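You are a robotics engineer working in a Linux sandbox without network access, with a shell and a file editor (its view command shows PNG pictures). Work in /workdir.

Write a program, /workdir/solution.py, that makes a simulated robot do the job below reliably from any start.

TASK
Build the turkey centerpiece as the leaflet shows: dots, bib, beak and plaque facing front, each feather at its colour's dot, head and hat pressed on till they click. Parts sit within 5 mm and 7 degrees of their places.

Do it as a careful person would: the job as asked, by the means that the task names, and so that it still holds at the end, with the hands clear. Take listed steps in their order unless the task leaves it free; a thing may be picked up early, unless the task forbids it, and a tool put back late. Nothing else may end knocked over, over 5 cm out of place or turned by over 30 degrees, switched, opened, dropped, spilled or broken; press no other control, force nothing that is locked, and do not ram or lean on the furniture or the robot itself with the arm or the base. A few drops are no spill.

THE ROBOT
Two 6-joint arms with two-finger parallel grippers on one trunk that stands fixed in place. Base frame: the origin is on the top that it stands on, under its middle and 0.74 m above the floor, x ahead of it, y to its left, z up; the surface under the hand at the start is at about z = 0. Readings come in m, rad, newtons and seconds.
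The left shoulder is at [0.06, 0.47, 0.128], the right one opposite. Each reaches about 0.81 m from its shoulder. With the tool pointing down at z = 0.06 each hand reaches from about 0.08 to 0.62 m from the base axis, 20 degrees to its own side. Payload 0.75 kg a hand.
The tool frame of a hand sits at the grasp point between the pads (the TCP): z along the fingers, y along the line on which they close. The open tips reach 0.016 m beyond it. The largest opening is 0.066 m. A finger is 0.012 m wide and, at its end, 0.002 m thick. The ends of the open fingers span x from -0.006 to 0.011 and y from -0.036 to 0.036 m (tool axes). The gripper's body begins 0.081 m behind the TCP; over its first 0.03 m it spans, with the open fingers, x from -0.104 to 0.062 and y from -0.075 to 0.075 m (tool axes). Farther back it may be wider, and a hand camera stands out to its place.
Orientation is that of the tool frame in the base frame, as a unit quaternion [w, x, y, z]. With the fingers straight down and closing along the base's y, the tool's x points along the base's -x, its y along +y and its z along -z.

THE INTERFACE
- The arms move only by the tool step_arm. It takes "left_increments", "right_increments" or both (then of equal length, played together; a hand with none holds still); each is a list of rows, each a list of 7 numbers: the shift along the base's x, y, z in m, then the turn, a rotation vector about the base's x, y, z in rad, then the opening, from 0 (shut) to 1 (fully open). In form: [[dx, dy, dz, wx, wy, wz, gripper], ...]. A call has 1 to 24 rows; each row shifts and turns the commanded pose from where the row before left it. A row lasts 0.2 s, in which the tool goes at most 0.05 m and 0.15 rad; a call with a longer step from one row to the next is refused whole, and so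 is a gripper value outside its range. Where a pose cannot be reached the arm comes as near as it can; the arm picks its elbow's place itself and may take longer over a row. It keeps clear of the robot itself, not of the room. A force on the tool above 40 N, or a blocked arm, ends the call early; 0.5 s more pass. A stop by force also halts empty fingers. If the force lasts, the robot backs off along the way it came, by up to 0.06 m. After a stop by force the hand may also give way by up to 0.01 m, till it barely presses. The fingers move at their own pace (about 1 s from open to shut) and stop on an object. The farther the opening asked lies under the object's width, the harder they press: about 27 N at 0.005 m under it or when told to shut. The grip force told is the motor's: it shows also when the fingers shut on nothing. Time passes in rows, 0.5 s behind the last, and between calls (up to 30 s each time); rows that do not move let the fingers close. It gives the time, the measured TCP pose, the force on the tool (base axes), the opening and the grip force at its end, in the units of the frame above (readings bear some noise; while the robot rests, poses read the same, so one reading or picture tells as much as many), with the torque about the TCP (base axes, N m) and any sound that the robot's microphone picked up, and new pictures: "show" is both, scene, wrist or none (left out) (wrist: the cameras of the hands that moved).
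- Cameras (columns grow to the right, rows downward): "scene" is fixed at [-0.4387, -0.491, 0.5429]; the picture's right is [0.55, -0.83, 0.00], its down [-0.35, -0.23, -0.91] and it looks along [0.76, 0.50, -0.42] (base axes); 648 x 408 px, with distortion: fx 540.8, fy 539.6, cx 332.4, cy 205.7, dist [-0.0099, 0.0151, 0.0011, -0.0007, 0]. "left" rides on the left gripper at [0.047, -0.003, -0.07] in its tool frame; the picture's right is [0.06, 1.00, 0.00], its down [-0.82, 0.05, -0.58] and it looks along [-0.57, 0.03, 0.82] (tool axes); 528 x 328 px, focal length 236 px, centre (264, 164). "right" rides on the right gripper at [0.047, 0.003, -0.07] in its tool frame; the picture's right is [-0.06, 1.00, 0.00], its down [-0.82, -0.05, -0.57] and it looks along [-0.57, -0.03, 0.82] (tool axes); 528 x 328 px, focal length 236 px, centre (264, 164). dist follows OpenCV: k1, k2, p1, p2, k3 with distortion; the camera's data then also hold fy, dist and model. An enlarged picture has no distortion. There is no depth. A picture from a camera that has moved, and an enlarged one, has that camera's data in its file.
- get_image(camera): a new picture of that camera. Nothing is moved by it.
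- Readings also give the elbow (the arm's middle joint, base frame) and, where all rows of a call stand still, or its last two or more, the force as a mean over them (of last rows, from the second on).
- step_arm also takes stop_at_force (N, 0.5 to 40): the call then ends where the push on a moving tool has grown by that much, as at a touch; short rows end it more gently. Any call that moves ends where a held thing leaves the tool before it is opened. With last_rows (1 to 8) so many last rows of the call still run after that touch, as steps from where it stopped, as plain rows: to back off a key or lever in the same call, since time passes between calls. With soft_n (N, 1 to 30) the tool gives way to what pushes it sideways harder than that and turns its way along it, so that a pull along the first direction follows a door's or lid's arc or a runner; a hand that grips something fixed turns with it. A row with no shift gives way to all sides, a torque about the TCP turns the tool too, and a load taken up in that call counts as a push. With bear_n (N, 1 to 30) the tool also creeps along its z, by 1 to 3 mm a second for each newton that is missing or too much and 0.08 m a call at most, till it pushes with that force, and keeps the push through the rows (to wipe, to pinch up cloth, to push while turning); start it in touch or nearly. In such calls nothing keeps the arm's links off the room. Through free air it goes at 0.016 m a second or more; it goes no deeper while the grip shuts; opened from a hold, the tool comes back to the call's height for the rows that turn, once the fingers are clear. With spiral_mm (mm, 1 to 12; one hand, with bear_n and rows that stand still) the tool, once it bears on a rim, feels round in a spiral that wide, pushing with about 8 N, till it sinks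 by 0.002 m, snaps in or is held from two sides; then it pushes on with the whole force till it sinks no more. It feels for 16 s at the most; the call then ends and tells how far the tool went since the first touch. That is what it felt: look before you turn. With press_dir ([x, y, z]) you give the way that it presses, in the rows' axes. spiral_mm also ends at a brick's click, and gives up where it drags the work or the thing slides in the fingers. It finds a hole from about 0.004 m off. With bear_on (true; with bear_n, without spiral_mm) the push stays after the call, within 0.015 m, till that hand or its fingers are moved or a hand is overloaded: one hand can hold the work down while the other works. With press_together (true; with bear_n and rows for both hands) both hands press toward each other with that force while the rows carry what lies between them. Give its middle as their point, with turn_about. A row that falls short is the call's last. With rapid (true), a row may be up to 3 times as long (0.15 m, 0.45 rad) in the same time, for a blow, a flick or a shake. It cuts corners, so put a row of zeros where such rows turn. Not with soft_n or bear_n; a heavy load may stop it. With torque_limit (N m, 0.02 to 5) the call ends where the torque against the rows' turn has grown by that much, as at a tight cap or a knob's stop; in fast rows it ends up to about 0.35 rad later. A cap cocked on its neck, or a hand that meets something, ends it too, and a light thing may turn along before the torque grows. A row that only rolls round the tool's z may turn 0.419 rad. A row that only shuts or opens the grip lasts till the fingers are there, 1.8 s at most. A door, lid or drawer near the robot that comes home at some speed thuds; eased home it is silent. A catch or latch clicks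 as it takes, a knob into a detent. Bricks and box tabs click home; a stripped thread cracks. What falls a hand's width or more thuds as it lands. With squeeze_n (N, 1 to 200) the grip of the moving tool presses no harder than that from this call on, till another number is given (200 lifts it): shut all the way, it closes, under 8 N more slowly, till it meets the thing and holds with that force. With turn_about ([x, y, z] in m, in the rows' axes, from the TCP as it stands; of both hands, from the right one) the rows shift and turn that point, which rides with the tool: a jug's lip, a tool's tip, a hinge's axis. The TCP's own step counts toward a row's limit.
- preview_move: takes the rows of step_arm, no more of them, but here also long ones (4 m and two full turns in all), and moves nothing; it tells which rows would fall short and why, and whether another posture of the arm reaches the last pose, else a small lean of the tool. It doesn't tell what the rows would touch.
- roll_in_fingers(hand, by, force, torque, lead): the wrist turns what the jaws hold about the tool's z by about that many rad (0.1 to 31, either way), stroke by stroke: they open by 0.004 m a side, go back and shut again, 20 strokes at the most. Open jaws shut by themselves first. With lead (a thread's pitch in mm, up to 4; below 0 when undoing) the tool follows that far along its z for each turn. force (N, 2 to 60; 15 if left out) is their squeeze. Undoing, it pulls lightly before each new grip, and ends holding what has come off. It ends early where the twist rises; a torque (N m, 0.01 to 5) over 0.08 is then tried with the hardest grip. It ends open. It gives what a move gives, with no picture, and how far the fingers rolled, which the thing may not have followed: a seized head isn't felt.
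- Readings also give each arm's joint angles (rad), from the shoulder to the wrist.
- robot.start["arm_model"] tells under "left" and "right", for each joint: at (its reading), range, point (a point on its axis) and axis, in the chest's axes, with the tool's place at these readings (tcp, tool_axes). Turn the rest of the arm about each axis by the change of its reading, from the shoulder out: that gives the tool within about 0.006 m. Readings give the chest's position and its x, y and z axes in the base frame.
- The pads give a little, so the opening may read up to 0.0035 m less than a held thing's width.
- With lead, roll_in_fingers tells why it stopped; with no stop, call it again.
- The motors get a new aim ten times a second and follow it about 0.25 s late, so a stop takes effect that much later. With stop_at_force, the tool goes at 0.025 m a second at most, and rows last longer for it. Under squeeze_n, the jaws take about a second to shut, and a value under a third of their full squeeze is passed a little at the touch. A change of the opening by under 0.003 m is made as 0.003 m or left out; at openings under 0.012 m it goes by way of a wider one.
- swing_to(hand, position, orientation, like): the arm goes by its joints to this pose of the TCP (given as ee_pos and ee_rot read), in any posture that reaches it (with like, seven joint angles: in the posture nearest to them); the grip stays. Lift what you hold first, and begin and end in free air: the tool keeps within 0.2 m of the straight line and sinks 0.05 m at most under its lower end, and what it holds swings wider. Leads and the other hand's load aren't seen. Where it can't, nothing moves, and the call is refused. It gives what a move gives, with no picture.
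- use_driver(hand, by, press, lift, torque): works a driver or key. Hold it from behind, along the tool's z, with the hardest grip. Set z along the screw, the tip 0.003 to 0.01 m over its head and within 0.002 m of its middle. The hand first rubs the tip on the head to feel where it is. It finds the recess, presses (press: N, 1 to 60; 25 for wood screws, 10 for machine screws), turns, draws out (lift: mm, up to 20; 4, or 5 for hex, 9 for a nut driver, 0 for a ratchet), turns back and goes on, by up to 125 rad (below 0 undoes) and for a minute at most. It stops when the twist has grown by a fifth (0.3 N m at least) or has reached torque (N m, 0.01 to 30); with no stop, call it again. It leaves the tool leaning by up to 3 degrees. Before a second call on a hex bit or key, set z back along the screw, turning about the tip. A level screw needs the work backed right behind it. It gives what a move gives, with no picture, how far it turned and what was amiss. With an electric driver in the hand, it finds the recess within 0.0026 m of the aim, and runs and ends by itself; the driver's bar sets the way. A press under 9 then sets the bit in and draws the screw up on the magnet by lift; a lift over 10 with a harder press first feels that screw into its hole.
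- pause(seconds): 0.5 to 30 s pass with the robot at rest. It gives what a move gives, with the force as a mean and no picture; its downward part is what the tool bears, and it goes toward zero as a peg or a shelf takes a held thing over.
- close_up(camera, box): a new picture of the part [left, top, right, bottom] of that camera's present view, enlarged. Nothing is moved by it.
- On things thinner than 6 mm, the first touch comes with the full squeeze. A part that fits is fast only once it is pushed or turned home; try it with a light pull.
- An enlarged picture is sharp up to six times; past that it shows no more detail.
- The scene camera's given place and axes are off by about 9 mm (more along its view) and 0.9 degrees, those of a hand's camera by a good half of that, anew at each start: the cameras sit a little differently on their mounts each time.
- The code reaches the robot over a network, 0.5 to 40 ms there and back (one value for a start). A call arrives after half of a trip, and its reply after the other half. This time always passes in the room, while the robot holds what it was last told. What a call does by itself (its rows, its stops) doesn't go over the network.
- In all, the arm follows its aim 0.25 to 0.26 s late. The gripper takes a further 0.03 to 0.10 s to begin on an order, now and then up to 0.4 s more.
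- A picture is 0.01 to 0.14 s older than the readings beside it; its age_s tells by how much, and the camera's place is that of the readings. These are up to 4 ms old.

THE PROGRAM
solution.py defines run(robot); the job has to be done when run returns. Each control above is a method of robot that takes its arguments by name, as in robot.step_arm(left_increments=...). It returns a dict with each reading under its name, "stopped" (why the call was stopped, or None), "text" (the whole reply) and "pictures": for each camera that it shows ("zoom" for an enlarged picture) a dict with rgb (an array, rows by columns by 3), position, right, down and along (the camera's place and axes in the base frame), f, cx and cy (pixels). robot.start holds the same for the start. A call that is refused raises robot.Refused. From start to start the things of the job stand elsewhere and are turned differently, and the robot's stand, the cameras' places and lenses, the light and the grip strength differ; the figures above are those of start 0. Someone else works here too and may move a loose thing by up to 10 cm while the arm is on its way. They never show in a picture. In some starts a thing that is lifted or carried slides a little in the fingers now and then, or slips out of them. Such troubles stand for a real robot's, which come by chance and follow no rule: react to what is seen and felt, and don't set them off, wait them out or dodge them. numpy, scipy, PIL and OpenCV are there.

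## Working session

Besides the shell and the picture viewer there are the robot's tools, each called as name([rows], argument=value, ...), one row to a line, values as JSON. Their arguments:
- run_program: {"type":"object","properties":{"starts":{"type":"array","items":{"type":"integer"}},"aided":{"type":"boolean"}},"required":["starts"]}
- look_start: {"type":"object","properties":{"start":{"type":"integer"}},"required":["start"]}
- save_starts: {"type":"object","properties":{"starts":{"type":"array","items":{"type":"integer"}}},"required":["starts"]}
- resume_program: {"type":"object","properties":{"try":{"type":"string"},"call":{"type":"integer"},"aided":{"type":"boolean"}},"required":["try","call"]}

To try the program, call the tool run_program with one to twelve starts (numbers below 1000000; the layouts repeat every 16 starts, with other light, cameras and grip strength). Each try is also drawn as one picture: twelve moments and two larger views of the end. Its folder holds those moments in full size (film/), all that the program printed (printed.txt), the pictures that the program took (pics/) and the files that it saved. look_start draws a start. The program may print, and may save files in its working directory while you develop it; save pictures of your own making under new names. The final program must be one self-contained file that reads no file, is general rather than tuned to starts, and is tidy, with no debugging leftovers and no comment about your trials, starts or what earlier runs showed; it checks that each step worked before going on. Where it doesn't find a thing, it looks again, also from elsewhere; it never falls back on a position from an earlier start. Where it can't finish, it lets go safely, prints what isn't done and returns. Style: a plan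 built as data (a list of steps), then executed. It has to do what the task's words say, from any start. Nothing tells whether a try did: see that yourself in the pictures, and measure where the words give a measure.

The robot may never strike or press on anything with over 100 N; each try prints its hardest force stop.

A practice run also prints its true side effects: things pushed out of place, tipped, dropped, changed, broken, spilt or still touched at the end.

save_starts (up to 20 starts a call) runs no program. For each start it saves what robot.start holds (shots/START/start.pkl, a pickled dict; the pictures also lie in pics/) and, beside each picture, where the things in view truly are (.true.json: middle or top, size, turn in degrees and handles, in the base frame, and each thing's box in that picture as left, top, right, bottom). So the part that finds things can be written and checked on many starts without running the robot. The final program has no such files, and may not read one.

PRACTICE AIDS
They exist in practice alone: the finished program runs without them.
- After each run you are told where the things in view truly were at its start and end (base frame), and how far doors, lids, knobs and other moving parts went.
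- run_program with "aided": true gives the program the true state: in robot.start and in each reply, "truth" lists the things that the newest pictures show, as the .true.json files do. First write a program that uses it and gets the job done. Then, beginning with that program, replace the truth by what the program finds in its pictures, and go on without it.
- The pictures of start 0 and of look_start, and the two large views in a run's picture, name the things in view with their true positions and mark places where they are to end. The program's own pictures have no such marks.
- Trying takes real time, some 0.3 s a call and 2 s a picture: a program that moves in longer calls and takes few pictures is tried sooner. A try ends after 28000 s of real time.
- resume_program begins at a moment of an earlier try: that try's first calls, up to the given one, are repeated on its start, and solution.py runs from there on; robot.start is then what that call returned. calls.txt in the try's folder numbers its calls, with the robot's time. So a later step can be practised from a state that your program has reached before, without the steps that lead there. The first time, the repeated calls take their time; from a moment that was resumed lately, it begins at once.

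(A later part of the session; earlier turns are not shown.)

```bash
cd /workdir && cat src/30_shapes.py src/40_vision.py src/42_paints.py
```

```text
# ---------------------------------------------------------------- the kit (each part's front is its -y)

COLOURS = ("purple", "red", "orange", "yellow", "green", "teal", "pink")
HOLDER_SLOTS = [(x * MM, -45 * MM) for x in (-93, -31, 31, 93)] + [(x * MM, 45 * MM) for x in (-62, 0, 62)]


def fan_spoke(colour):
    """The pose on the fan whose z runs from the hub out through that colour's slot."""
    return shift(z=16 * MM) @ turn(EY, (COLOURS.index(colour) - 3) * 20 * DEG)


def plinth_shape():
    solid, creases = block(210, 164, 32, "walnut")
    holes = [oblong(66.5, 10, 56, 32), oblong(20.5, 14.5, -2, 32), oblong(60.5, 6.5, -60, 32)]
    return Shape([solid], [Mark(hole, "walnut", "walnut", True) for hole in holes], creases)


def fan_shape(radius=66, hub=16, half=9.3, slot=(6.8, 4.5), dot=(54.4, 6.05)):
    angle = np.linspace(0, np.pi, 25)
    outline = np.r_[[[radius, 0]], np.c_[radius * np.cos(angle), hub + radius * np.sin(angle)], [[-radius, 0]]]
    marks, tells = [], []
    for colour in COLOURS:
        spoke = fan_spoke(colour)
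        face = spoke @ shift(0, -half * MM, dot[0] * MM) @ turn(EX, 90 * DEG)
        marks += [Mark(carry(spoke, oblong(*slot, 0, radius - 0.2)), "beech", "beech", True),
                  Mark(carry(face, ring(dot[1], 0, 16)), colour, "white")]
        tells.append((carry(face, ring(2.5, 0, 4)), -EY, colour))
    return Shape([Solid(slab(outline, half), "beech")], marks, slab_creases(outline, half, "beech"), tells)


def feather_shape(colour, side=((7.5, 24.5), (12.8, 54.5), (15.5, 85), (14.4, 100.6), (9.4, 113.1), (2.7, 119)),
                  half=3.7, quill=(5.45, 3.75), tip=(3.7, 3, 2)):
    outline = np.array([*side, *[(-x, z) for x, z in side[::-1]]])
    stem = np.r_[oblong(*tip[:2]), oblong(*quill, 0, tip[2]), oblong(*quill, 0, side[0][1])]
    return Shape([Solid(slab(outline, half), colour), Solid(stem, "peg")], [], slab_creases(outline, half, colour))


def peg(bottom, top):
    return Solid(lathe([(2.5, bottom), (2.5, top - 1), (1.5, top)], 12), "peg")


def body_shape(belly=((16, 12.5), (22.1, 18.8), (25.6, 35), (24.8, 47.5), (21, 55.4), (16.4, 64), (9.6, 73)),
               neck=(9.6, 83.8), wing=(25.4, 39.1, 4.35, 14.8, 19.4), bib=(-21.5, 37.3, 13.85, 4.8, 17.2)):
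    foot, creases = block(40, 28, 12.5, "foot")
    solids = [Solid(lathe(belly), "brown"), Solid(lathe([(neck[0], 70), neck]), "brown"), foot, peg(80, 91),
              Solid(ellipsoid((0, *bib[:2]), bib[2:]), "cream")]
    solids += [Solid(ellipsoid((sign * wing[0], 0, wing[1]), wing[2:]), "wing") for sign in (-1, 1)]
    tells = [(box((x,), (-25,), (bib[1] + z,)), unit(np.array([x, -20, z])), "cream")
             for x, z in ring(10, 0, 10)[:, :2] / MM]
    return Shape(solids, [Mark(ring(*neck), "brown", "brown")], creases, tells)


def head_shape(middle=16, radius=19, collar=(6, 35.7), top=42.5, beak=(5.2, 28.8, 16), eye=(24, 22.2, 4.2, 2)):
    cone = np.r_[ring(beak[0], 17, 12), ring(0.4, beak[1], 6)]
    angle = np.linspace(np.arccos(middle / radius), np.pi - 0.1, 16)
    ball = lathe(zip(radius * np.sin(angle), middle - radius * np.cos(angle)), 32)
    forward = shift(z=beak[2] * MM) @ turn(EX, 90 * DEG)
    solids = [Solid(ball, "face"), Solid(lathe([(collar[0], 30), collar]), "face"),
              peg(34, top), Solid(carry(forward, cone), "beak"),
              Solid(ellipsoid((3, -18, 8.5), (2.5, 2.5, 5), 12), "red", outlined=False)]
    marks = []
    for sign in (-1, 1):
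        socket = shift(z=middle * MM) @ turn(EZ, sign * eye[0] * DEG) @ turn(EX, (90 - eye[1]) * DEG)
        marks += [Mark(carry(socket, ring(eye[2], radius - 0.3, 12)), "white", "face"),
                  Mark(carry(socket, ring(eye[3], radius + 0.2, 12)), "black", "white")]
    tells = [(point[None], unit(point - carry(forward, 15 * MM * EZ)), "beak")
             for point in carry(forward, lathe([(3, 20), (1.9, 23), (0.7, 26)], 6))]
    return Shape(solids, marks, [], tells)


def hat_shape(brim=(21, 2.4), band=(13.8, 13.15, 9), crown=(11.75, 26.4)):
    solids = [Solid(lathe([(brim[0], 0), brim], 32), "black"),
              Solid(lathe([(band[0], brim[1]), band[1:]], 32), "gold"),
              Solid(lathe([band[1:], crown], 32), "black")]
    return Shape(solids)


def plaque_shape():
    solid, creases = block(120, 12, 36, "cream")
    letters = [(box(np.arange(x - 7, x + 7, 0.5), (-6,), (23,)), -EY, "ink") for x in range(-45, 46, 15)]
    return Shape([solid], [], creases, letters)


def holder_shape():
    solid, creases = block(236, 130, 26, "pine")
    return Shape([solid], [], creases)


def leaflet_shape(front=-96, top=(56, 265), back=97):
    board = np.r_[box((-210, 210), (front, front + 3), (0,)), box((-210, 210), (top[0], top[0] + 3), top[1:])]
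    stand = np.r_[box((-205, 205), (front + 10, back), (0,)), box((-205, 205), top[:1], (top[1] - 30,))]
    return Shape([Solid(board, "paper"), Solid(stand, "any", outlined=False)])


# ---------------------------------------------------------------- the robot's own parts

def finger_piece(*levels):
    """Part of the +y finger, from cross-sections (z, least x, most x, inner y, outer y)."""
    return np.vstack([box(level[1:3], level[3:], level[:1]) for level in levels])


TIP_END, TIP_ROOT = (16, -1.6, 8.2, -0.15, 1.4), (-12, -11.5, 14.1, 2.55, 12.7)
FINGER = Shape([Solid(finger_piece(TIP_END, TIP_ROOT), "finger"),
                Solid(finger_piece((-12, -11.7, 14.3, 2.3, 13), (-52, -29, 29, 3, 23), (-81, -22, 22, 3, 23)),
                      "finger", outlined=False)])
PALM = Shape(Solid(box(*span), "finger", outlined=False) for span in (
    ((-24, 24), (-76, 76), (-114, -81)), ((24, 64), (-10, 10), (-92, -66)),
    ((-106, -50), (-28, 28), (-146, -92)), ((-50, 28), (-28, 28), (-200, -114))))
FOREARM = Shape([Solid(box((-25, 25), (-28, 28), (-25, 270)), "finger", outlined=False)])
UPPER_ARM = Shape([Solid(box((-70, 25), (-32, 32), (120, 330)), "finger", outlined=False)])
ARM_BASE = Shape([Solid(lathe([(112, 0), (112, 12), (75, 80), (60, 165)], 12), "finger", outlined=False)])
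POLE = Shape([Solid(lathe([(55, 0), (55, 50), (40, 110)], 12), "finger", outlined=False),
              Solid(np.r_[ring(32, 60, 8), ring(45, 700, 8) - 0.18 * EX], "finger", outlined=False)])


def finger_points(points, opening):
    """Points of one finger, placed on both fingers of a hand that stands so far open."""
    return [(points + EY * opening / 2) * [1, sign, 1] for sign in (1, -1)]


@lru_cache(maxsize=64)
def hand_shape(opening):
    fingers = [Solid(points, solid.paint, solid.outlined)
               for solid in FINGER.solids for points in finger_points(solid.points, opening)]
    return Shape(fingers + PALM.solids)


# ---------------------------------------------------------------- fitting shapes to pictures

class View:
    """One picture, with its camera's pose, the gains that make its colours neutral, and the arms as they stood."""

    def __init__(self, picture, camera, gains=1.0, arms=()):
        self.picture, self.camera, self.gains, self.arms = picture, camera, gains, list(arms)
        self.focal = picture["f"]
        self.centre = np.array([picture["cx"], picture["cy"]]) - 0.5
        self.size = np.array(picture["rgb"].shape[1::-1])
        self.blurred = {}

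    @cached_property
    def rgb(self):
        return self.picture["rgb"].astype(np.float32) * np.float32(self.gains) / 255

    def project(self, points):
        local = (points - self.camera[:3, 3]) @ self.camera[:3, :3]
        depth = np.maximum(local[..., 2:], 0.002)
        return local[..., :2] / depth * self.focal + self.centre, local[..., 2]

    def rays(self, pixels):
        local = np.c_[(pixels - self.centre) / self.focal, np.ones(len(pixels))]
        return unit(local) @ self.camera[:3, :3].T

    def table_points(self, pixels, height):
        rays = self.rays(pixels)
        return self.camera[:3, 3] + rays * (height - self.camera[2, 3]) / np.minimum(rays[:, 2:], -0.001)

    def shows(self, pixels, margin=2):
        return np.all((pixels >= margin) & (pixels <= self.size - 1 - margin), axis=-1)

    def colours(self, pixels, blur=0.6):
        """Colours at an array of pixel places (rows x columns x 2)."""
        blur = round(blur, 1)
        if blur not in self.blurred:
            self.blurred[blur] = cv2.GaussianBlur(self.rgb, (0, 0), blur)
        return cv2.remap(self.blurred[blur], pixels.astype(np.float32), None, cv2.INTER_LINEAR,
                         borderMode=cv2.BORDER_REPLICATE)


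def pixel_grid(view, step):
    return np.stack(np.meshgrid(*(np.arange(step / 2, size, step) for size in view.size)), -1)


def tone(rgb):
    """Brightness and two colour coordinates that shading leaves nearly unchanged."""
    red, green, blue = np.moveaxis(rgb, -1, 0)
    total = red + green + blue + 0.05
    return np.stack([np.log(total / 3), (red - green) / total, (green - blue) / total], -1)


def likeness(tones, paint):
    """How much each tone looks like the paint, from 0 to 1."""
    mean, weights = PAINTS[paint]
    miss = (tones - mean) @ weights
    return 1 / (1 + ((miss * miss).sum(-1) / 12) ** 2)


def trace(view, pixels, things):
    """Depth and solid that each pixel sees among things, a list of (shape, pose)."""
    rays = view.rays(pixels)
    depth, seen = np.full(len(rays), np.inf), np.full(len(rays), None)
    for shape, pose in things:
        eye, local = carry(inverse(pose), view.camera[:3, 3]), rays @ pose[:3, :3]
        for solid in shape.solids:
            here = solid.hit(eye, local)
            nearer = here < depth
            depth[nearer], seen[nearer] = here[nearer], solid
    return depth, seen


def in_sight(view, points, things):
    """Which of the points the picture shows, with none of the things in front of them."""
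    pixels, depth = view.project(points)
    distance = np.linalg.norm(points - view.camera[:3, 3], axis=1)
    return view.shows(pixels) & (depth > 0.01) & (trace(view, pixels, things)[0] > distance - 3 * MM)


def front_shown(view, shape, pose, others):
    """Above zero where the marks of the shape's front show as they should, below zero where they are missing."""
    patches, normals, paints = map(np.array, zip(*shape.tells))
    patches, middles = carry(pose, patches), carry(pose, patches.mean(1))
    facing = (unit(view.camera[:3, 3] - middles) * (normals @ pose[:3, :3].T)).sum(1) > 0.25
    shown = facing & in_sight(view, middles, [(shape, pose), *others])
    tones = tone(view.colours(view.project(patches)[0]))
    return np.mean(shown * [likeness(patch, paint).max() - 0.4 for patch, paint in zip(tones, paints)])


def edge_segments(view, shape, pose):
    """Stretches of edge that face the camera: (end, other end, solid, inner paint, outer paint, hole).
    Walking along one in the picture, its inner side lies to the right."""
    eye = carry(inverse(pose), view.camera[:3, 3])
    found = []
    for solid in shape.solids:
        if solid.outlined:
            pixels, depth = view.project(carry(pose, solid.points))
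            loop = cv2.convexHull(pixels.astype(np.float32), returnPoints=False).ravel()
            found += [(solid.points[a], solid.points[b], solid, solid.paint, None, False)
                      for a, b in zip(loop, np.roll(loop, -1)) if min(depth[a], depth[b]) > 0.01]
    for mark in shape.marks:
        if unit(eye - mark.points.mean(0)) @ mark.facing > 0.2:
            found += [(b, a, None, mark.inner, mark.outer, mark.hole)
                      for a, b in zip(mark.points, np.roll(mark.points, -1, 0))]
    for a, b, one, other, paint in shape.creases:
        towards = unit(eye - a)
        if min(towards @ one, towards @ other) > 0.15:
            found.append((a, b, None, paint, paint, False))
    return found


@dataclass
class Edges:
    """Visible edge points of a shape, with the paints expected on both sides of each."""
    points: np.ndarray
    pixels: np.ndarray
    normals: np.ndarray
    inner: np.ndarray
    outer: np.ndarray
    hole: np.ndarray


def visible_edges(view, shape, pose, others, count=400):
    segments = edge_segments(view, shape, pose)
    if not segments:
        return None
    start, end, solid, inner, outer, hole = (np.array(column) for column in zip(*segments))
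    start, end = carry(pose, start), carry(pose, end)
    first, last = view.project(start)[0], view.project(end)[0]
    reach = np.cumsum(np.minimum(np.linalg.norm(last - first, axis=1), 1000))
    along = np.arange(0.5, reach[-1], np.clip(reach[-1] / count, 1.5, 6))
    which = np.searchsorted(reach, along)
    part = (reach[which] - along) / np.diff(reach, prepend=0)[which]
    points = end[which] + part[:, None] * (start - end)[which]
    pixels, depth = view.project(points)
    keep = view.shows(pixels) & (depth > 0.01)
    which, points, pixels = which[keep], points[keep], pixels[keep]
    normals = unit(last - first)[which] @ np.array([[0, -1], [1, 0]])
    things = [(shape, pose), *others]
    distance = np.linalg.norm(points - view.camera[:3, 3], axis=1)
    depth_in, seen_in = trace(view, pixels - 0.7 * normals, things)
    depth_out, seen_out = trace(view, pixels + 2.0 * normals, things)
    drawn = np.equal(solid[which], None)
    slack = 2 * MM + 10 * distance / view.focal
    keep = np.where(drawn, np.minimum(depth_in, depth_out) > distance - slack,
                    (seen_in == solid[which]) & (depth_out > distance - 0.5 * MM))
    behind = np.array(["any" if seen is None else seen.paint for seen in seen_out], object)
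    outer = np.where(drawn, outer[which], behind)
    if keep.sum() < 8:
        return None
    return Edges(points[keep], pixels[keep], normals[keep], inner[which][keep], outer[keep], hole[which][keep])


def edge_evidence(view, edges, across):
    """How much each place across each edge point (offsets in pixels) looks like that edge, 0 to 1."""
    step = across[1] - across[0]
    side = max(1, int(round(2.0 / step)))
    wide = np.r_[across[0] - step * np.arange(side, 0, -1), across, across[-1] + step * np.arange(1, side + 1)]
    places = edges.pixels[:, None] + wide[:, None] * edges.normals[:, None]
    tangent = edges.normals[:, None, ::-1] * [1, -1]
    rgb = sum(view.colours(places + k * tangent, max(0.6, 0.5 * step)) for k in (-1.2, 0, 1.2)) / 3
    change = np.gradient(np.log(rgb + 0.08), axis=1)[:, side:-side] / min(step, 1.0)
    strength = np.linalg.norm(change, axis=2)
    tones = tone(rgb)
    before, after = tones[:, :-2 * side], tones[:, 2 * side:]
    fits = np.zeros_like(strength)
    for inner, outer in set(zip(edges.inner, edges.outer)):
        rows = (edges.inner == inner) & (edges.outer == outer)
        if outer == inner:
            beyond = 0.6 * likeness(after[rows], inner)
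        elif outer == "any":
            beyond = 1 - 0.8 * likeness(after[rows], inner)
        else:
            beyond = 0.15 + 0.85 * likeness(after[rows], outer)
        fits[rows] = likeness(before[rows], inner) * beyond
    fits[edges.hole] *= np.where(change[edges.hole].sum(2) > 0, 1.4, 0.1)
    peak = cv2.dilate(strength, np.ones((1, 2 * side + 1), np.uint8))
    crest = (strength / (peak + 1e-6)) ** 4
    return fits * crest * peak ** 2 / (peak ** 2 + 0.035 ** 2) * view.shows(places[:, side:-side], 1)


def edge_motion(view, edges, pose):
    """How far each edge point moves across its edge, in pixels, per unit of a step of the pose."""
    axes = view.camera[:3, :3]
    local = (edges.points - view.camera[:3, 3]) @ axes
    outward = np.c_[edges.normals, -(edges.normals * local[:, :2]).sum(1) / local[:, 2]]
    slide = view.focal / local[:, 2:] * outward @ axes.T
    return np.c_[slide, np.cross(edges.points - pose[:3, 3], slide)]


def best_guess(motion, evidence, across, cov, random):
    """Random search for the step that lays most edge points on evidence."""
    rows = np.arange(len(motion))[:: max(1, len(motion) // 200)]
    motion, evidence, step = motion[rows], evidence[rows].astype(np.float32), across[1] - across[0]
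    root = np.linalg.cholesky(cov)
    seeds, width = np.zeros((1, 6)), 1.0
    for count, soft in ((4000, 2.0), (2000, 1.4), (1500, 1.0), (1000, 0.7)):
        trials = np.r_[seeds, seeds[random.integers(len(seeds), size=count)] + width * random.normal(size=(count, 6))]
        smooth = cv2.GaussianBlur(evidence, (0, 1), soft) * soft
        smooth[:, [0, -1]] = 0
        index = np.clip(np.rint((trials @ root.T @ motion.T - across[0]) / step), 0, len(across) - 1).astype(int)
        score = smooth[np.arange(len(rows)), index].mean(1) * (1 - 0.006 * (trials ** 2).sum(1))
        seeds, width = trials[np.argsort(-score)[:25]], width * 0.4
    return root @ seeds[0]


@dataclass
class Fit:
    pose: np.ndarray
    cov: np.ndarray
    support: float = 0.0
    count: int = 0


def fit(view, shape, pose, cov, others=(), rounds=4):
    """The pose near the expected one at which the shape's edges lie on those in the picture.
    Its support is the share of the visible edge that the picture bears out."""
    expected, prior = pose, np.linalg.inv(cov)
    result, reach = Fit(pose, cov), None
    for stage in range(rounds):
        edges = visible_edges(view, shape, pose, others)
        if edges is None:
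            return Fit(expected, cov)
        motion = edge_motion(view, edges, pose)
        scale = view.focal / np.linalg.norm(edges.points - view.camera[:3, 3], axis=1).mean()
        noise = np.hypot(0.6, 0.15 * MM * scale)
        if reach is None:
            reach = min(3 * np.sqrt(((motion @ cov) * motion).sum(1)).mean(), 90)
        reach = max(reach, 4 * noise, 4)
        across = np.linspace(-reach, reach, 61 if reach > 15 else 41)
        evidence = edge_evidence(view, edges, across)
        step = np.zeros(6)
        if stage == 0 and reach > 5 * noise:
            step = best_guess(motion, evidence, across, cov, np.random.default_rng(0))
        drift = offset(expected, pose)
        for width in np.maximum(np.array([0.2, 0.14, 0.1, 0.07, 0.05, 0.05]) * reach, 1.5 * noise):
            near = evidence * np.exp(-0.5 * ((across - (motion @ step)[:, None]) / width) ** 2)
            target = (near ** 2 * across).sum(1) / ((near ** 2).sum(1) + 1e-9)
            weight = near.max(1) * min(1.0, 80 / len(motion)) / max(noise, 0.5 * width) ** 2
            information = prior + (motion.T * weight) @ motion
            step = np.linalg.solve(information, (motion.T * weight) @ target - prior @ drift)
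        pose = nudge(pose, step)
        result = Fit(pose, np.linalg.inv(information), float(np.minimum(near.max(1) / 0.4, 1).mean()), len(motion))
        reach *= 0.35
    return result


def face_front(view, shape, pose, others, count):
    """The pose in that of so many turns which the picture bears out best, and whether it leaves no doubt."""
    angles = np.arange(count) * 2 * np.pi / count
    poses = [pose @ turn(EZ, angle) for angle in angles]
    if shape.tells:
        merits = np.array([front_shown(view, shape, turned, others) for turned in poses])
    else:
        holes = Shape([Solid(solid.points, solid.paint, outlined=False) for solid in shape.solids], shape.marks)
        merits = np.array([fit(view, holes, turned, spread(0.4 * MM, 0.2 * DEG), others).support for turned in poses])
    best = merits.argmax()
    rival = merits[np.cos(angles - angles[best]) < 0.5].max(initial=0 if count > 2 else -1)
    return poses[best], merits[best] > rival + 0.08


def paint_model(rgb):
    """A paint's usual tone, and weights for a miss from it: shade, gloss and tinted light change it most."""
    mean = tone(np.array(rgb) / 255)
    colour = mean * [0, 1, 1]
    depth = np.linalg.norm(colour)
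    ways = np.array([[0.32, 0, 0], 0.17 * colour, np.array([0, 1, 1]) * (0.005 + 0.04 * depth)])
    return mean, np.linalg.cholesky(np.linalg.inv(ways.T @ ways + np.eye(3) * (0.005 + 0.04 * depth) ** 2))


PAINTS = {name: paint_model(rgb) for name, rgb in {
    "table": (108, 122, 131), "walnut": (86, 66, 51), "beech": (120, 93, 58), "pine": (129, 110, 78),
    "brown": (86, 59, 43), "face": (107, 74, 51), "wing": (53, 42, 36), "foot": (78, 53, 29),
    "peg": (114, 93, 60), "beak": (150, 121, 45), "gold": (91, 74, 35),
    "cream": (126, 123, 109), "white": (141, 141, 138), "paper": (138, 138, 134), "black": (46, 45, 43),
    "finger": (35, 35, 34), "ink": (85, 57, 49),
    "purple": (76, 56, 88), "red": (108, 44, 37), "orange": (122, 75, 38),
    "yellow": (130, 113, 33), "green": (59, 91, 49), "teal": (45, 90, 88), "pink": (125, 83, 89)}.items()}
```

```bash
cd /workdir && cat src/50_arm.py src/60_room.py
```

```text
# ---------------------------------------------------------------- one arm

UPPER_LENGTH, FORE_LENGTH, HAND_LENGTH = 0.30585, 0.3, 0.1997
WIDE_OPEN = 66 * MM
ROOMY = 18 * MM
JOINT_LIMITS = np.array([[-2.2, -1.2, 0.0, -2.9, 0.25, -2.95], [2.2, 1.36, 2.6, 2.9, 2.13, 2.95]])
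# How far a joint trails its command: by friction, by more friction under load, and by the load itself.
JOINT_SLACK, LOAD_SLACK, LOAD_DROOP = 0.001 * np.array([[3.6, 2.4, 6, 1.6, 1.6, 3.6], [0, 11.6, 3.3, 14, 0, 0],
                                                        [0, 23, 21, 100, 60, 0]])
JOINT_GIVE = 1 / np.array([100, 230, 230, 50, 90, 10])
JOINT_REACH = np.array([0.5, 0.55, 0.45, 0.2, 0.25, 0.12])
# How far off the readings may be: joint zeros, the arm's base, the camera on its mount.
FLAW_SIZES = np.r_[np.array([0.7, 0.7, 0.7, 2, 2, 2]) * DEG, [3 * MM] * 3, [0.4 * DEG] * 3,
                   [5 * MM] * 3, [0.5 * DEG] * 3]


class Setback(Exception):
    """Something did not go as planned; the step that was under way may be tried afresh."""


class Line:
    """Passes calls on to the robot, and counts the clicks that its microphone picks up."""

    def __init__(self, robot):
        self.robot, self.start, self.clicks = robot, robot.start, 0

    def call(self, control, **arguments):
        try:
            reply = getattr(self.robot, control)(**arguments)
        except self.robot.Refused as refusal:
            raise Setback(f"{control} was refused: {refusal}") from refusal
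        self.clicks += any(sound in str(reply.get("heard")) for sound in ("snap", "click"))
        return reply


def link_poses(joints):
    """Poses of upper arm, forearm and tool, seen from the shoulder."""
    upper = turn(EZ, joints[0]) @ turn(EY, joints[1])
    fore = upper @ shift(z=UPPER_LENGTH) @ turn(EY, joints[2]) @ turn(EZ, joints[3])
    tool = fore @ shift(z=FORE_LENGTH) @ turn(EY, joints[4]) @ turn(EZ, joints[5]) @ shift(z=HAND_LENGTH)
    return upper, fore, tool


def vertical_levers(joints):
    """Each joint's levers for upright forces: at the fingertips, and summed over the links that it bears."""
    upper, fore, tool = link_poses(joints)
    hinges = np.array([0 * EZ] * 2 + [fore[:3, 3]] * 2 + [carry(fore, FORE_LENGTH * EZ)] * 2)
    axes = np.array([EZ, upper[:3, 1], upper[:3, 1], fore[:3, 2], fore[:3, 1], tool[:3, 2]])
    places = carry(tool, [3 * MM, 0, 12 * MM]), carry(tool, [-0.01, 0, -0.12]), carry(fore, 0.15 * EZ), carry(upper, 0.2 * EZ)
    tip, hand, forearm, upper_arm = ((np.cross(place - hinges, EZ) * axes).sum(1) for place in places)
    return tip, hand + forearm * [0, 1, 1, 0, 0, 0] + upper_arm * [0, 1, 0, 0, 0, 0]


def joint_angles(tool):
    """The elbow-up joint angles for a tool pose seen from the shoulder; a straight elbow if it is too far."""
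    wrist = tool[:3, 3] - HAND_LENGTH * tool[:3, 2]
    bend = (wrist @ wrist - UPPER_LENGTH ** 2 - FORE_LENGTH ** 2) / (2 * UPPER_LENGTH * FORE_LENGTH)
    waist, elbow = np.arctan2(wrist[1], wrist[0]), np.arccos(np.clip(bend, -1, 1))
    shoulder = (np.arctan2(np.hypot(*wrist[:2]), wrist[2])
                - np.arctan2(FORE_LENGTH * np.sin(elbow), UPPER_LENGTH + FORE_LENGTH * np.cos(elbow)))
    rest = (turn(EZ, waist) @ turn(EY, shoulder + elbow)).T @ tool
    return np.array([waist, shoulder, elbow, np.arctan2(rest[1, 2], rest[0, 2]),
                     np.arccos(np.clip(rest[2, 2], -1, 1)), np.arctan2(rest[2, 1], -rest[2, 0])])


def leeway(joints):
    """How far the joints are from their limits, the elbow from stretching,
    the hand from folding onto the forearm, and the wrist from coming over the shoulder."""
    stretching = max(joints[2] - 0.4, 0.2 * (joints[2] - 0.4))
    folding = 2.1 - 0.35 * (abs(joints[5]) - 1.5) - joints[4]
    overhead = np.sin(joints[1]) + np.sin(joints[1] + joints[2]) - 0.25
    return min((joints - JOINT_LIMITS[0]).min(), (JOINT_LIMITS[1] - joints).min(), stretching, folding, overhead)


def travel(joints, other):
    """A rough measure, in metres, of how far the arm moves between two postures."""
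    return np.linalg.norm((other - joints) * JOINT_REACH, axis=-1)


def sweep(joints, other, spacing):
    return np.linspace(joints, other, int(travel(joints, other) / spacing) + 2)[1:]


class Arm:
    def __init__(self, line, side):
        self.line, self.side, self.partner = line, side, None
        start = line.start
        self.shoulder = shift(*np.add(start["chest position"], start["arm_model"][side]["point"][1]))
        self.read(start)
        picture = start["pictures"][side]
        axes = Rotation.from_matrix(np.c_[picture["right"], picture["down"], picture["along"]]).as_matrix()
        self.given_mount = inverse(self.shoulder @ link_poses(self.joints)[2]) @ frame(axes, picture["position"])
        self.set_flaws(np.zeros(len(FLAW_SIZES)))
        self.aim, self.sag = self.joints, np.zeros(6)
        self.grip = min(self.opening / WIDE_OPEN, 1.0)
        self.rest = np.array([0.25 * np.sign(self.shoulder[1, 3]), -0.2, 1.45, 0, 1.5, 0])
        self.gains = None
        self.held = self.hold = None

    def set_flaws(self, flaws):
        self.flaws, self.zeros = flaws, flaws[:6]
        self.base, self.mount = nudge(self.shoulder, flaws[6:12]), nudge(self.given_mount, flaws[12:])

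    def read(self, reply):
        w, x, y, z = reply[f"{self.side}_ee_rot"]
        tool = frame(Rotation.from_quat([x, y, z, w]).as_matrix(), reply[f"{self.side}_ee_pos"])
        self.joints = joint_angles(inverse(self.shoulder) @ tool)
        self.opening = reply[f"{self.side}_opening"]

    def take_command(self):
        """Gives the robot a known pose to count the later steps from; the hand must be in free air."""
        self.aim = self.joints
        tool = self.shoulder @ link_poses(self.aim)[2]
        orientation = np.roll(Rotation.from_matrix(tool[:3, :3]).as_quat(), 1).tolist()
        self.read(self.line.call("swing_to", hand=self.side, position=tool[:3, 3].tolist(), orientation=orientation))
        self.sag = np.zeros(6)

    def tool_at(self, joints):
        return self.base @ link_poses(joints + self.zeros)[2]

    @property
    def pose(self):
        return self.tool_at(self.joints)

    @property
    def grips(self):
        """Whether the fingers stand as far apart as the hold needs."""
        return max(self.hold.width - 5 * MM, 0.4 * self.hold.width) < self.opening < self.hold.width + 3 * MM

    def joints_for(self, pose, spare=0.0):
        """The readings at which the tool truly has this pose, or None if it is out of reach."""
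        joints = joint_angles(inverse(self.base) @ pose) - self.zeros
        return joints if leeway(joints) > spare else None

    def reach(self, pose):
        joints = self.joints_for(pose, -0.04)
        if joints is None:
            raise Setback(f"the {self.side} arm cannot reach that far")
        return joints

    def parts(self, joints=None, opening=None):
        """The arm's hand, forearm and upper arm as (shape, pose)."""
        upper, fore, tool = self.base @ link_poses((self.joints if joints is None else joints) + self.zeros)
        hand = hand_shape(round(self.opening if opening is None else opening, 4))
        return [(hand, tool), (FOREARM, fore), (UPPER_ARM, upper)]

    def margins(self, joints, obstacles, opening):
        """How near the arm and what it holds come to the obstacles in a posture, and how low they reach."""
        upper, fore, tool = self.base @ link_poses(joints + self.zeros)
        hand = [PALM.skin, *finger_points(FINGER.skin, opening)]
        if self.held:
            hand.append(carry(self.held.local, self.held.shape.skin))
        points = np.r_[carry(tool, np.vstack(hand)), carry(fore, FOREARM.skin)]
        return obstacles.gap(np.r_[points, carry(upper, UPPER_ARM.skin)]), points[:, 2].min()

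    def is_clear(self, joints, obstacles, floor):
        gap, lowest = self.margins(joints, obstacles, WIDE_OPEN)
        return gap > ROOMY and lowest > floor

    def send(self, aims):
        """Commands a list of postures as rows of tool steps."""
        rows = []
        for aim in aims:
            step = offset(link_poses(self.aim)[2], link_poses(aim)[2])
            count = int(max(np.linalg.norm(step[:3]) / 0.048, np.linalg.norm(step[3:]) / 0.145)) + 1
            rows += [[*map(float, step / count), float(self.grip)]] * count
            self.aim = aim
        for first in range(0, len(rows), 24):
            reply = self.line.call("step_arm", **{f"{self.side}_increments": rows[first:first + 24]})
            self.read(reply)
            self.partner.read(reply)
            if reply["stopped"] or "out of reach" in reply["text"]:
                self.aim, self.sag = self.joints, np.zeros(6)
                raise Setback(f"the {self.side} arm was stopped: {reply['stopped'] or 'out of reach'}")

    def follow(self, path, touching=False, push=0.0):
        """Moves through postures, ready to press straight down with push newtons on what it meets.
        Each joint is led by its slack, which is given back at the end."""
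        stops = np.array([self.joints, *path, path[-1], path[-1]])
        steps = np.diff(stops[:-2], axis=0)
        ways = np.sign([steps[0], *steps, steps[-1], 0 * steps[-1]]) * (abs(steps).sum(0) > 0.0007)
        tips, loads = np.swapaxes([vertical_levers(joints) for joints in stops], 0, 1)
        lead = ways * (JOINT_SLACK + LOAD_SLACK * abs(loads)) + LOAD_DROOP * loads - JOINT_GIVE * tips * push
        self.send(stops + lead + self.sag)
        if not touching:
            if travel(self.joints, path[-1]) > 35 * MM:
                raise Setback(f"the {self.side} arm did not get to where it was sent")
            self.sag = self.sag + (path[-1] - self.joints) / 2

    def glide(self, pose, spacing=8 * MM, **options):
        """Moves the tool straight to a pose."""
        self.follow(np.array([self.reach(stop) for stop in between(self.pose, pose, spacing)]), **options)

    def settle(self, pose, within=1 * MM, tries=5):
        for _ in range(tries):
            distance, angle = apart(self.pose, pose)
            if max(distance, 0.1 * angle) < within:
                break
            self.glide(pose)

    def open_to(self, opening):
        if self.grip != min(opening / WIDE_OPEN, 1.0):
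            self.grip = min(opening / WIDE_OPEN, 1.0)
            self.send([self.aim] * 3)


# ---------------------------------------------------------------- what is where, and how to get there

TALLEST_THING = 0.27
TALLEST_PART = 0.135
TABLE_COLOUR = np.array([0.47, 0.53, 0.57])


class Thing:
    """Something on the table. It may ride on a base: another thing, or the arm that holds it."""

    def __init__(self, name, shape):
        self.name, self.kind, self.shape = name, name.split()[-1], shape
        self.base = self.local = self.last_seen = self.taken_from = None
        self.clicked = False

    @property
    def known(self):
        return self.local is not None and (not isinstance(self.base, Thing) or self.base.known)

    @property
    def pose(self):
        return self.local if self.base is None else self.base.pose @ self.local

    @property
    def middle(self):
        return carry(self.pose, self.shape.centre)

    def put(self, pose, base=None):
        self.base, self.local = base, pose if base is None else inverse(base.pose) @ pose

    def forget(self):
        self.last_seen = self.pose if self.known else self.last_seen
        self.base = self.local = None

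    def rides_on(self, other):
        return self is other or isinstance(self.base, Thing) and self.base.rides_on(other)


class Room:
    def __init__(self, robot):
        self.line = Line(robot)
        self.arms = [Arm(self.line, "left"), Arm(self.line, "right")]
        self.arms[0].partner, self.arms[1].partner = self.arms[::-1]
        shapes = {"plinth": plinth_shape(), "leaflet": leaflet_shape(), "holder": holder_shape(),
                  "fan": fan_shape(), "body": body_shape(), "plaque": plaque_shape(), "head": head_shape(),
                  "hat": hat_shape(), **{f"{colour} feather": feather_shape(colour) for colour in COLOURS}}
        self.things = {name: Thing(name, shape) for name, shape in shapes.items()}
        self.random = np.random.default_rng(0)
        self.camera_doubt, self.setbacks = 3 * DEG, 0

    @property
    def floor(self):
        """The height above which nothing unknown can stand."""
        return TALLEST_PART if self.things["plinth"].known and self.things["leaflet"].known else TALLEST_THING

    @property
    def free_arms(self):
        return [arm for arm in self.arms if not arm.held]

    def whim(self):
        """A random term for a merit, so that other choices are made once a step has failed."""
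        return 0.15 * min(self.setbacks, 2) * self.random.normal()

    def load_of(self, thing):
        """The thing and all that rides on it."""
        return [other for other in self.things.values() if other.rides_on(thing)]

    def standing(self, without=()):
        """The robot's fixed parts and the known things, as (shape, pose)."""
        fixed = [(POLE, np.eye(4))] + [(ARM_BASE, shift(*arm.shoulder[:2, 3])) for arm in self.arms]
        return fixed + [(thing.shape, thing.pose) for thing in self.things.values()
                        if thing.known and thing not in without]

    def scenery(self, without=()):
        return self.standing(without) + self.arms[0].parts() + self.arms[1].parts()

    def obstacles(self, arm, without=()):
        return Obstacles(self.standing([arm.held, *without]) + arm.partner.parts())

    def route(self, arm, goal):
        """Postures to pass through on a clear way to the goal, or None. It keeps high where it can."""
        obstacles, ends = self.obstacles(arm), np.array([arm.joints, goal])

        def clear(joints):
            wanted = (end_margins + np.outer(travel(ends, joints), [0.15, 0.3])).min(0)
            wanted = np.minimum(wanted, [ROOMY, self.floor]) - [1.5 * MM, 10 * MM]
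            return leeway(joints) > least_leeway and np.all(arm.margins(joints, obstacles, arm.opening) > wanted)

        def free(joints, other):
            return all(map(clear, self.random.permutation(sweep(joints, other, 10 * MM))))

        end_margins = np.array([arm.margins(joints, obstacles, arm.opening) for joints in ends])
        least_leeway = min(0.02, *map(leeway, ends)) - 0.02
        trees, stop = ([[ends[0]]], [[goal]]), ends[0]
        for count in range(3000 if end_margins[1, 0] > 0 else 0):
            mine, theirs = trees[count % 2], trees[1 - count % 2]
            way = mine[int(len(mine) * self.random.random() ** 0.5)]
            if count:
                stride = self.random.normal(size=6) * [0.4, 0.4, 0.5, 0.4, 0.5, 0.3] - [0, 0.5, 0, 0, 0, 0]
                stop = way[-1] + stride * self.random.uniform(0.2, 1) ** 2
                if leeway(stop) < 0.02 or not free(way[-1], stop):
                    continue
                mine.append(way + [stop])
            nearest = min(theirs, key=lambda other: travel(other[-1], stop))
            if free(stop, nearest[-1]):
                return shortened((mine[-1] + nearest[::-1])[::-1 if count % 2 else 1], free)
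        return None

    def go(self, arm, goal):
        """Takes the arm to a posture through free air; the other arm makes way if it has to."""
        stops = self.route(arm, goal)
        if stops is None:
            self.drive(arm.partner, self.route(arm.partner, arm.partner.rest) or [arm.partner.joints])
            stops = self.route(arm, goal)
        if stops is None:
            raise Setback(f"there is no clear way for the {arm.side} arm")
        self.drive(arm, stops)

    def drive(self, arm, stops):
        legs = [[*sweep(a, b, 28 * MM), b] for a, b in zip(stops, stops[1:])]
        if travel(stops[0], stops[-1]) > 3 * MM:
            arm.follow(np.vstack(legs)[:-1])

    def peer(self, arm, goal):
        """Takes an empty hand to a posture to look from, and spreads its fingers out of the view."""
        self.go(arm, goal)
        arm.open_to(WIDE_OPEN)

    def rise(self, arm):
        """Lifts the hand above everything on the table by the shoulder alone."""
        joints = arm.joints
        while arm.tool_at(joints)[2, 3] < TALLEST_THING + 0.05 and joints[1] > JOINT_LIMITS[0, 1]:
            joints = joints - [0, 0.02, 0, 0, 0, 0]
        with suppress(Setback):
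            self.drive(arm, [arm.joints, joints])
        arm.take_command()

    def park(self, arm):
        if travel(arm.joints, arm.rest) > 15 * MM:
            self.go(arm, arm.rest)

    def viewpoints(self, arm, target, distances, elevations):
        """Postures in which the arm's camera looks at the target from these distances and elevations."""
        found, to_tool = [], inverse(arm.mount)
        for distance, elevation, azimuth in itertools.product(distances, elevations, range(0, 360, 20)):
            away = bearing(azimuth * DEG, elevation * DEG)
            camera = pointing(-away, EZ, target + distance * away)
            found += [arm.joints_for(camera @ turn(EZ, roll * DEG) @ to_tool, 0.08) for roll in range(0, 360, 45)]
        return [joints for joints in found if joints is not None]

    def clear_postures(self, arm, postures, also=(), floor=None):
        """Those of the postures that leave room to all that stands, one by one."""
        obstacles = Obstacles(self.standing() + list(also))
        return (joints for joints in postures if arm.is_clear(joints, obstacles, floor or self.floor))

    def bare_view(self, arm, joints=None):
        """The arm's whole view with no picture in it, for working out what it would show."""
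        parts = arm.parts() if joints is None else arm.parts(joints, WIDE_OPEN)
        return View(self.line.start["pictures"][arm.side], parts[0][1] @ arm.mount, arms=parts + arm.partner.parts())

    def look(self, arm, points=None, margin=8):
        """A new picture from the arm's camera, enlarged about the points if they are given."""
        whole = self.bare_view(arm)
        if points is None:
            picture = self.line.call("get_image", camera=arm.side)["pictures"][arm.side]
        else:
            pixels = np.clip(whole.project(points)[0], 0, whole.size)
            size = np.clip((np.ptp(pixels, axis=0) + 2 * margin) / whole.size, 1 / 5, 1).max() * whole.size
            corner = np.clip((pixels.max(0) + pixels.min(0) - size) / 2, 0, whole.size - size)
            region = [int(edge) for edge in (*corner, *(corner + size))]
            picture = self.line.call("close_up", camera=arm.side, box=region)["pictures"]["zoom"]
        if arm.gains is None:
            arm.gains = self.white_balance(View(picture, whole.camera))
        return View(picture, whole.camera, arm.gains, whole.arms)

    def white_balance(self, view):
        """The gains that give the table top, the bluest thing below the camera, its own colour."""
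        pixels = pixel_grid(view, 4).reshape(-1, 2)
        bare = np.isinf(trace(view, pixels, self.scenery())[0]) & on_table(view.table_points(pixels, 0))
        colours = view.colours(pixels[bare][None], 1.5)[0]
        blueness = colours[:, 2] / (colours[:, 0] + 0.05)
        low, high = np.percentile(blueness, [60, 90])
        return TABLE_COLOUR / np.median(colours[(blueness >= low) & (blueness <= high)], axis=0)

    def sight(self, view, thing, cov, pose=None):
        """Fits a thing to a view. The head's outline doesn't show how it is turned, so its beak is sought first."""
        pose, others = thing.pose if pose is None else pose, self.scenery([thing])
        found = fit(view, thing.shape, pose, cov, others)
        if thing.kind == "head":
            turned, sure = face_front(view, thing.shape, found.pose, others, 90)
            if sure:
                pose, cov = pose @ inverse(found.pose) @ turned, cov + spread(0, [0, 0, 4 * DEG], pose[:3, :3])
                found = fit(view, thing.shape, pose, cov, others)
        return found


def shortened(stops, free):
    """The way without those stops that can be passed by."""
    kept, at = [stops[0]], 0
    while at < len(stops) - 1:
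        at = next((far for far in range(len(stops) - 1, at + 1, -1) if free(stops[at], stops[far])), at + 1)
        kept.append(stops[at])
    return kept


def on_table(points):
    """Whether points lie over the part of the table that the arms work on."""
    return (points[..., 0] > -0.02) & (points[..., 0] < 0.75) & (abs(points[..., 1]) < 0.66)
```

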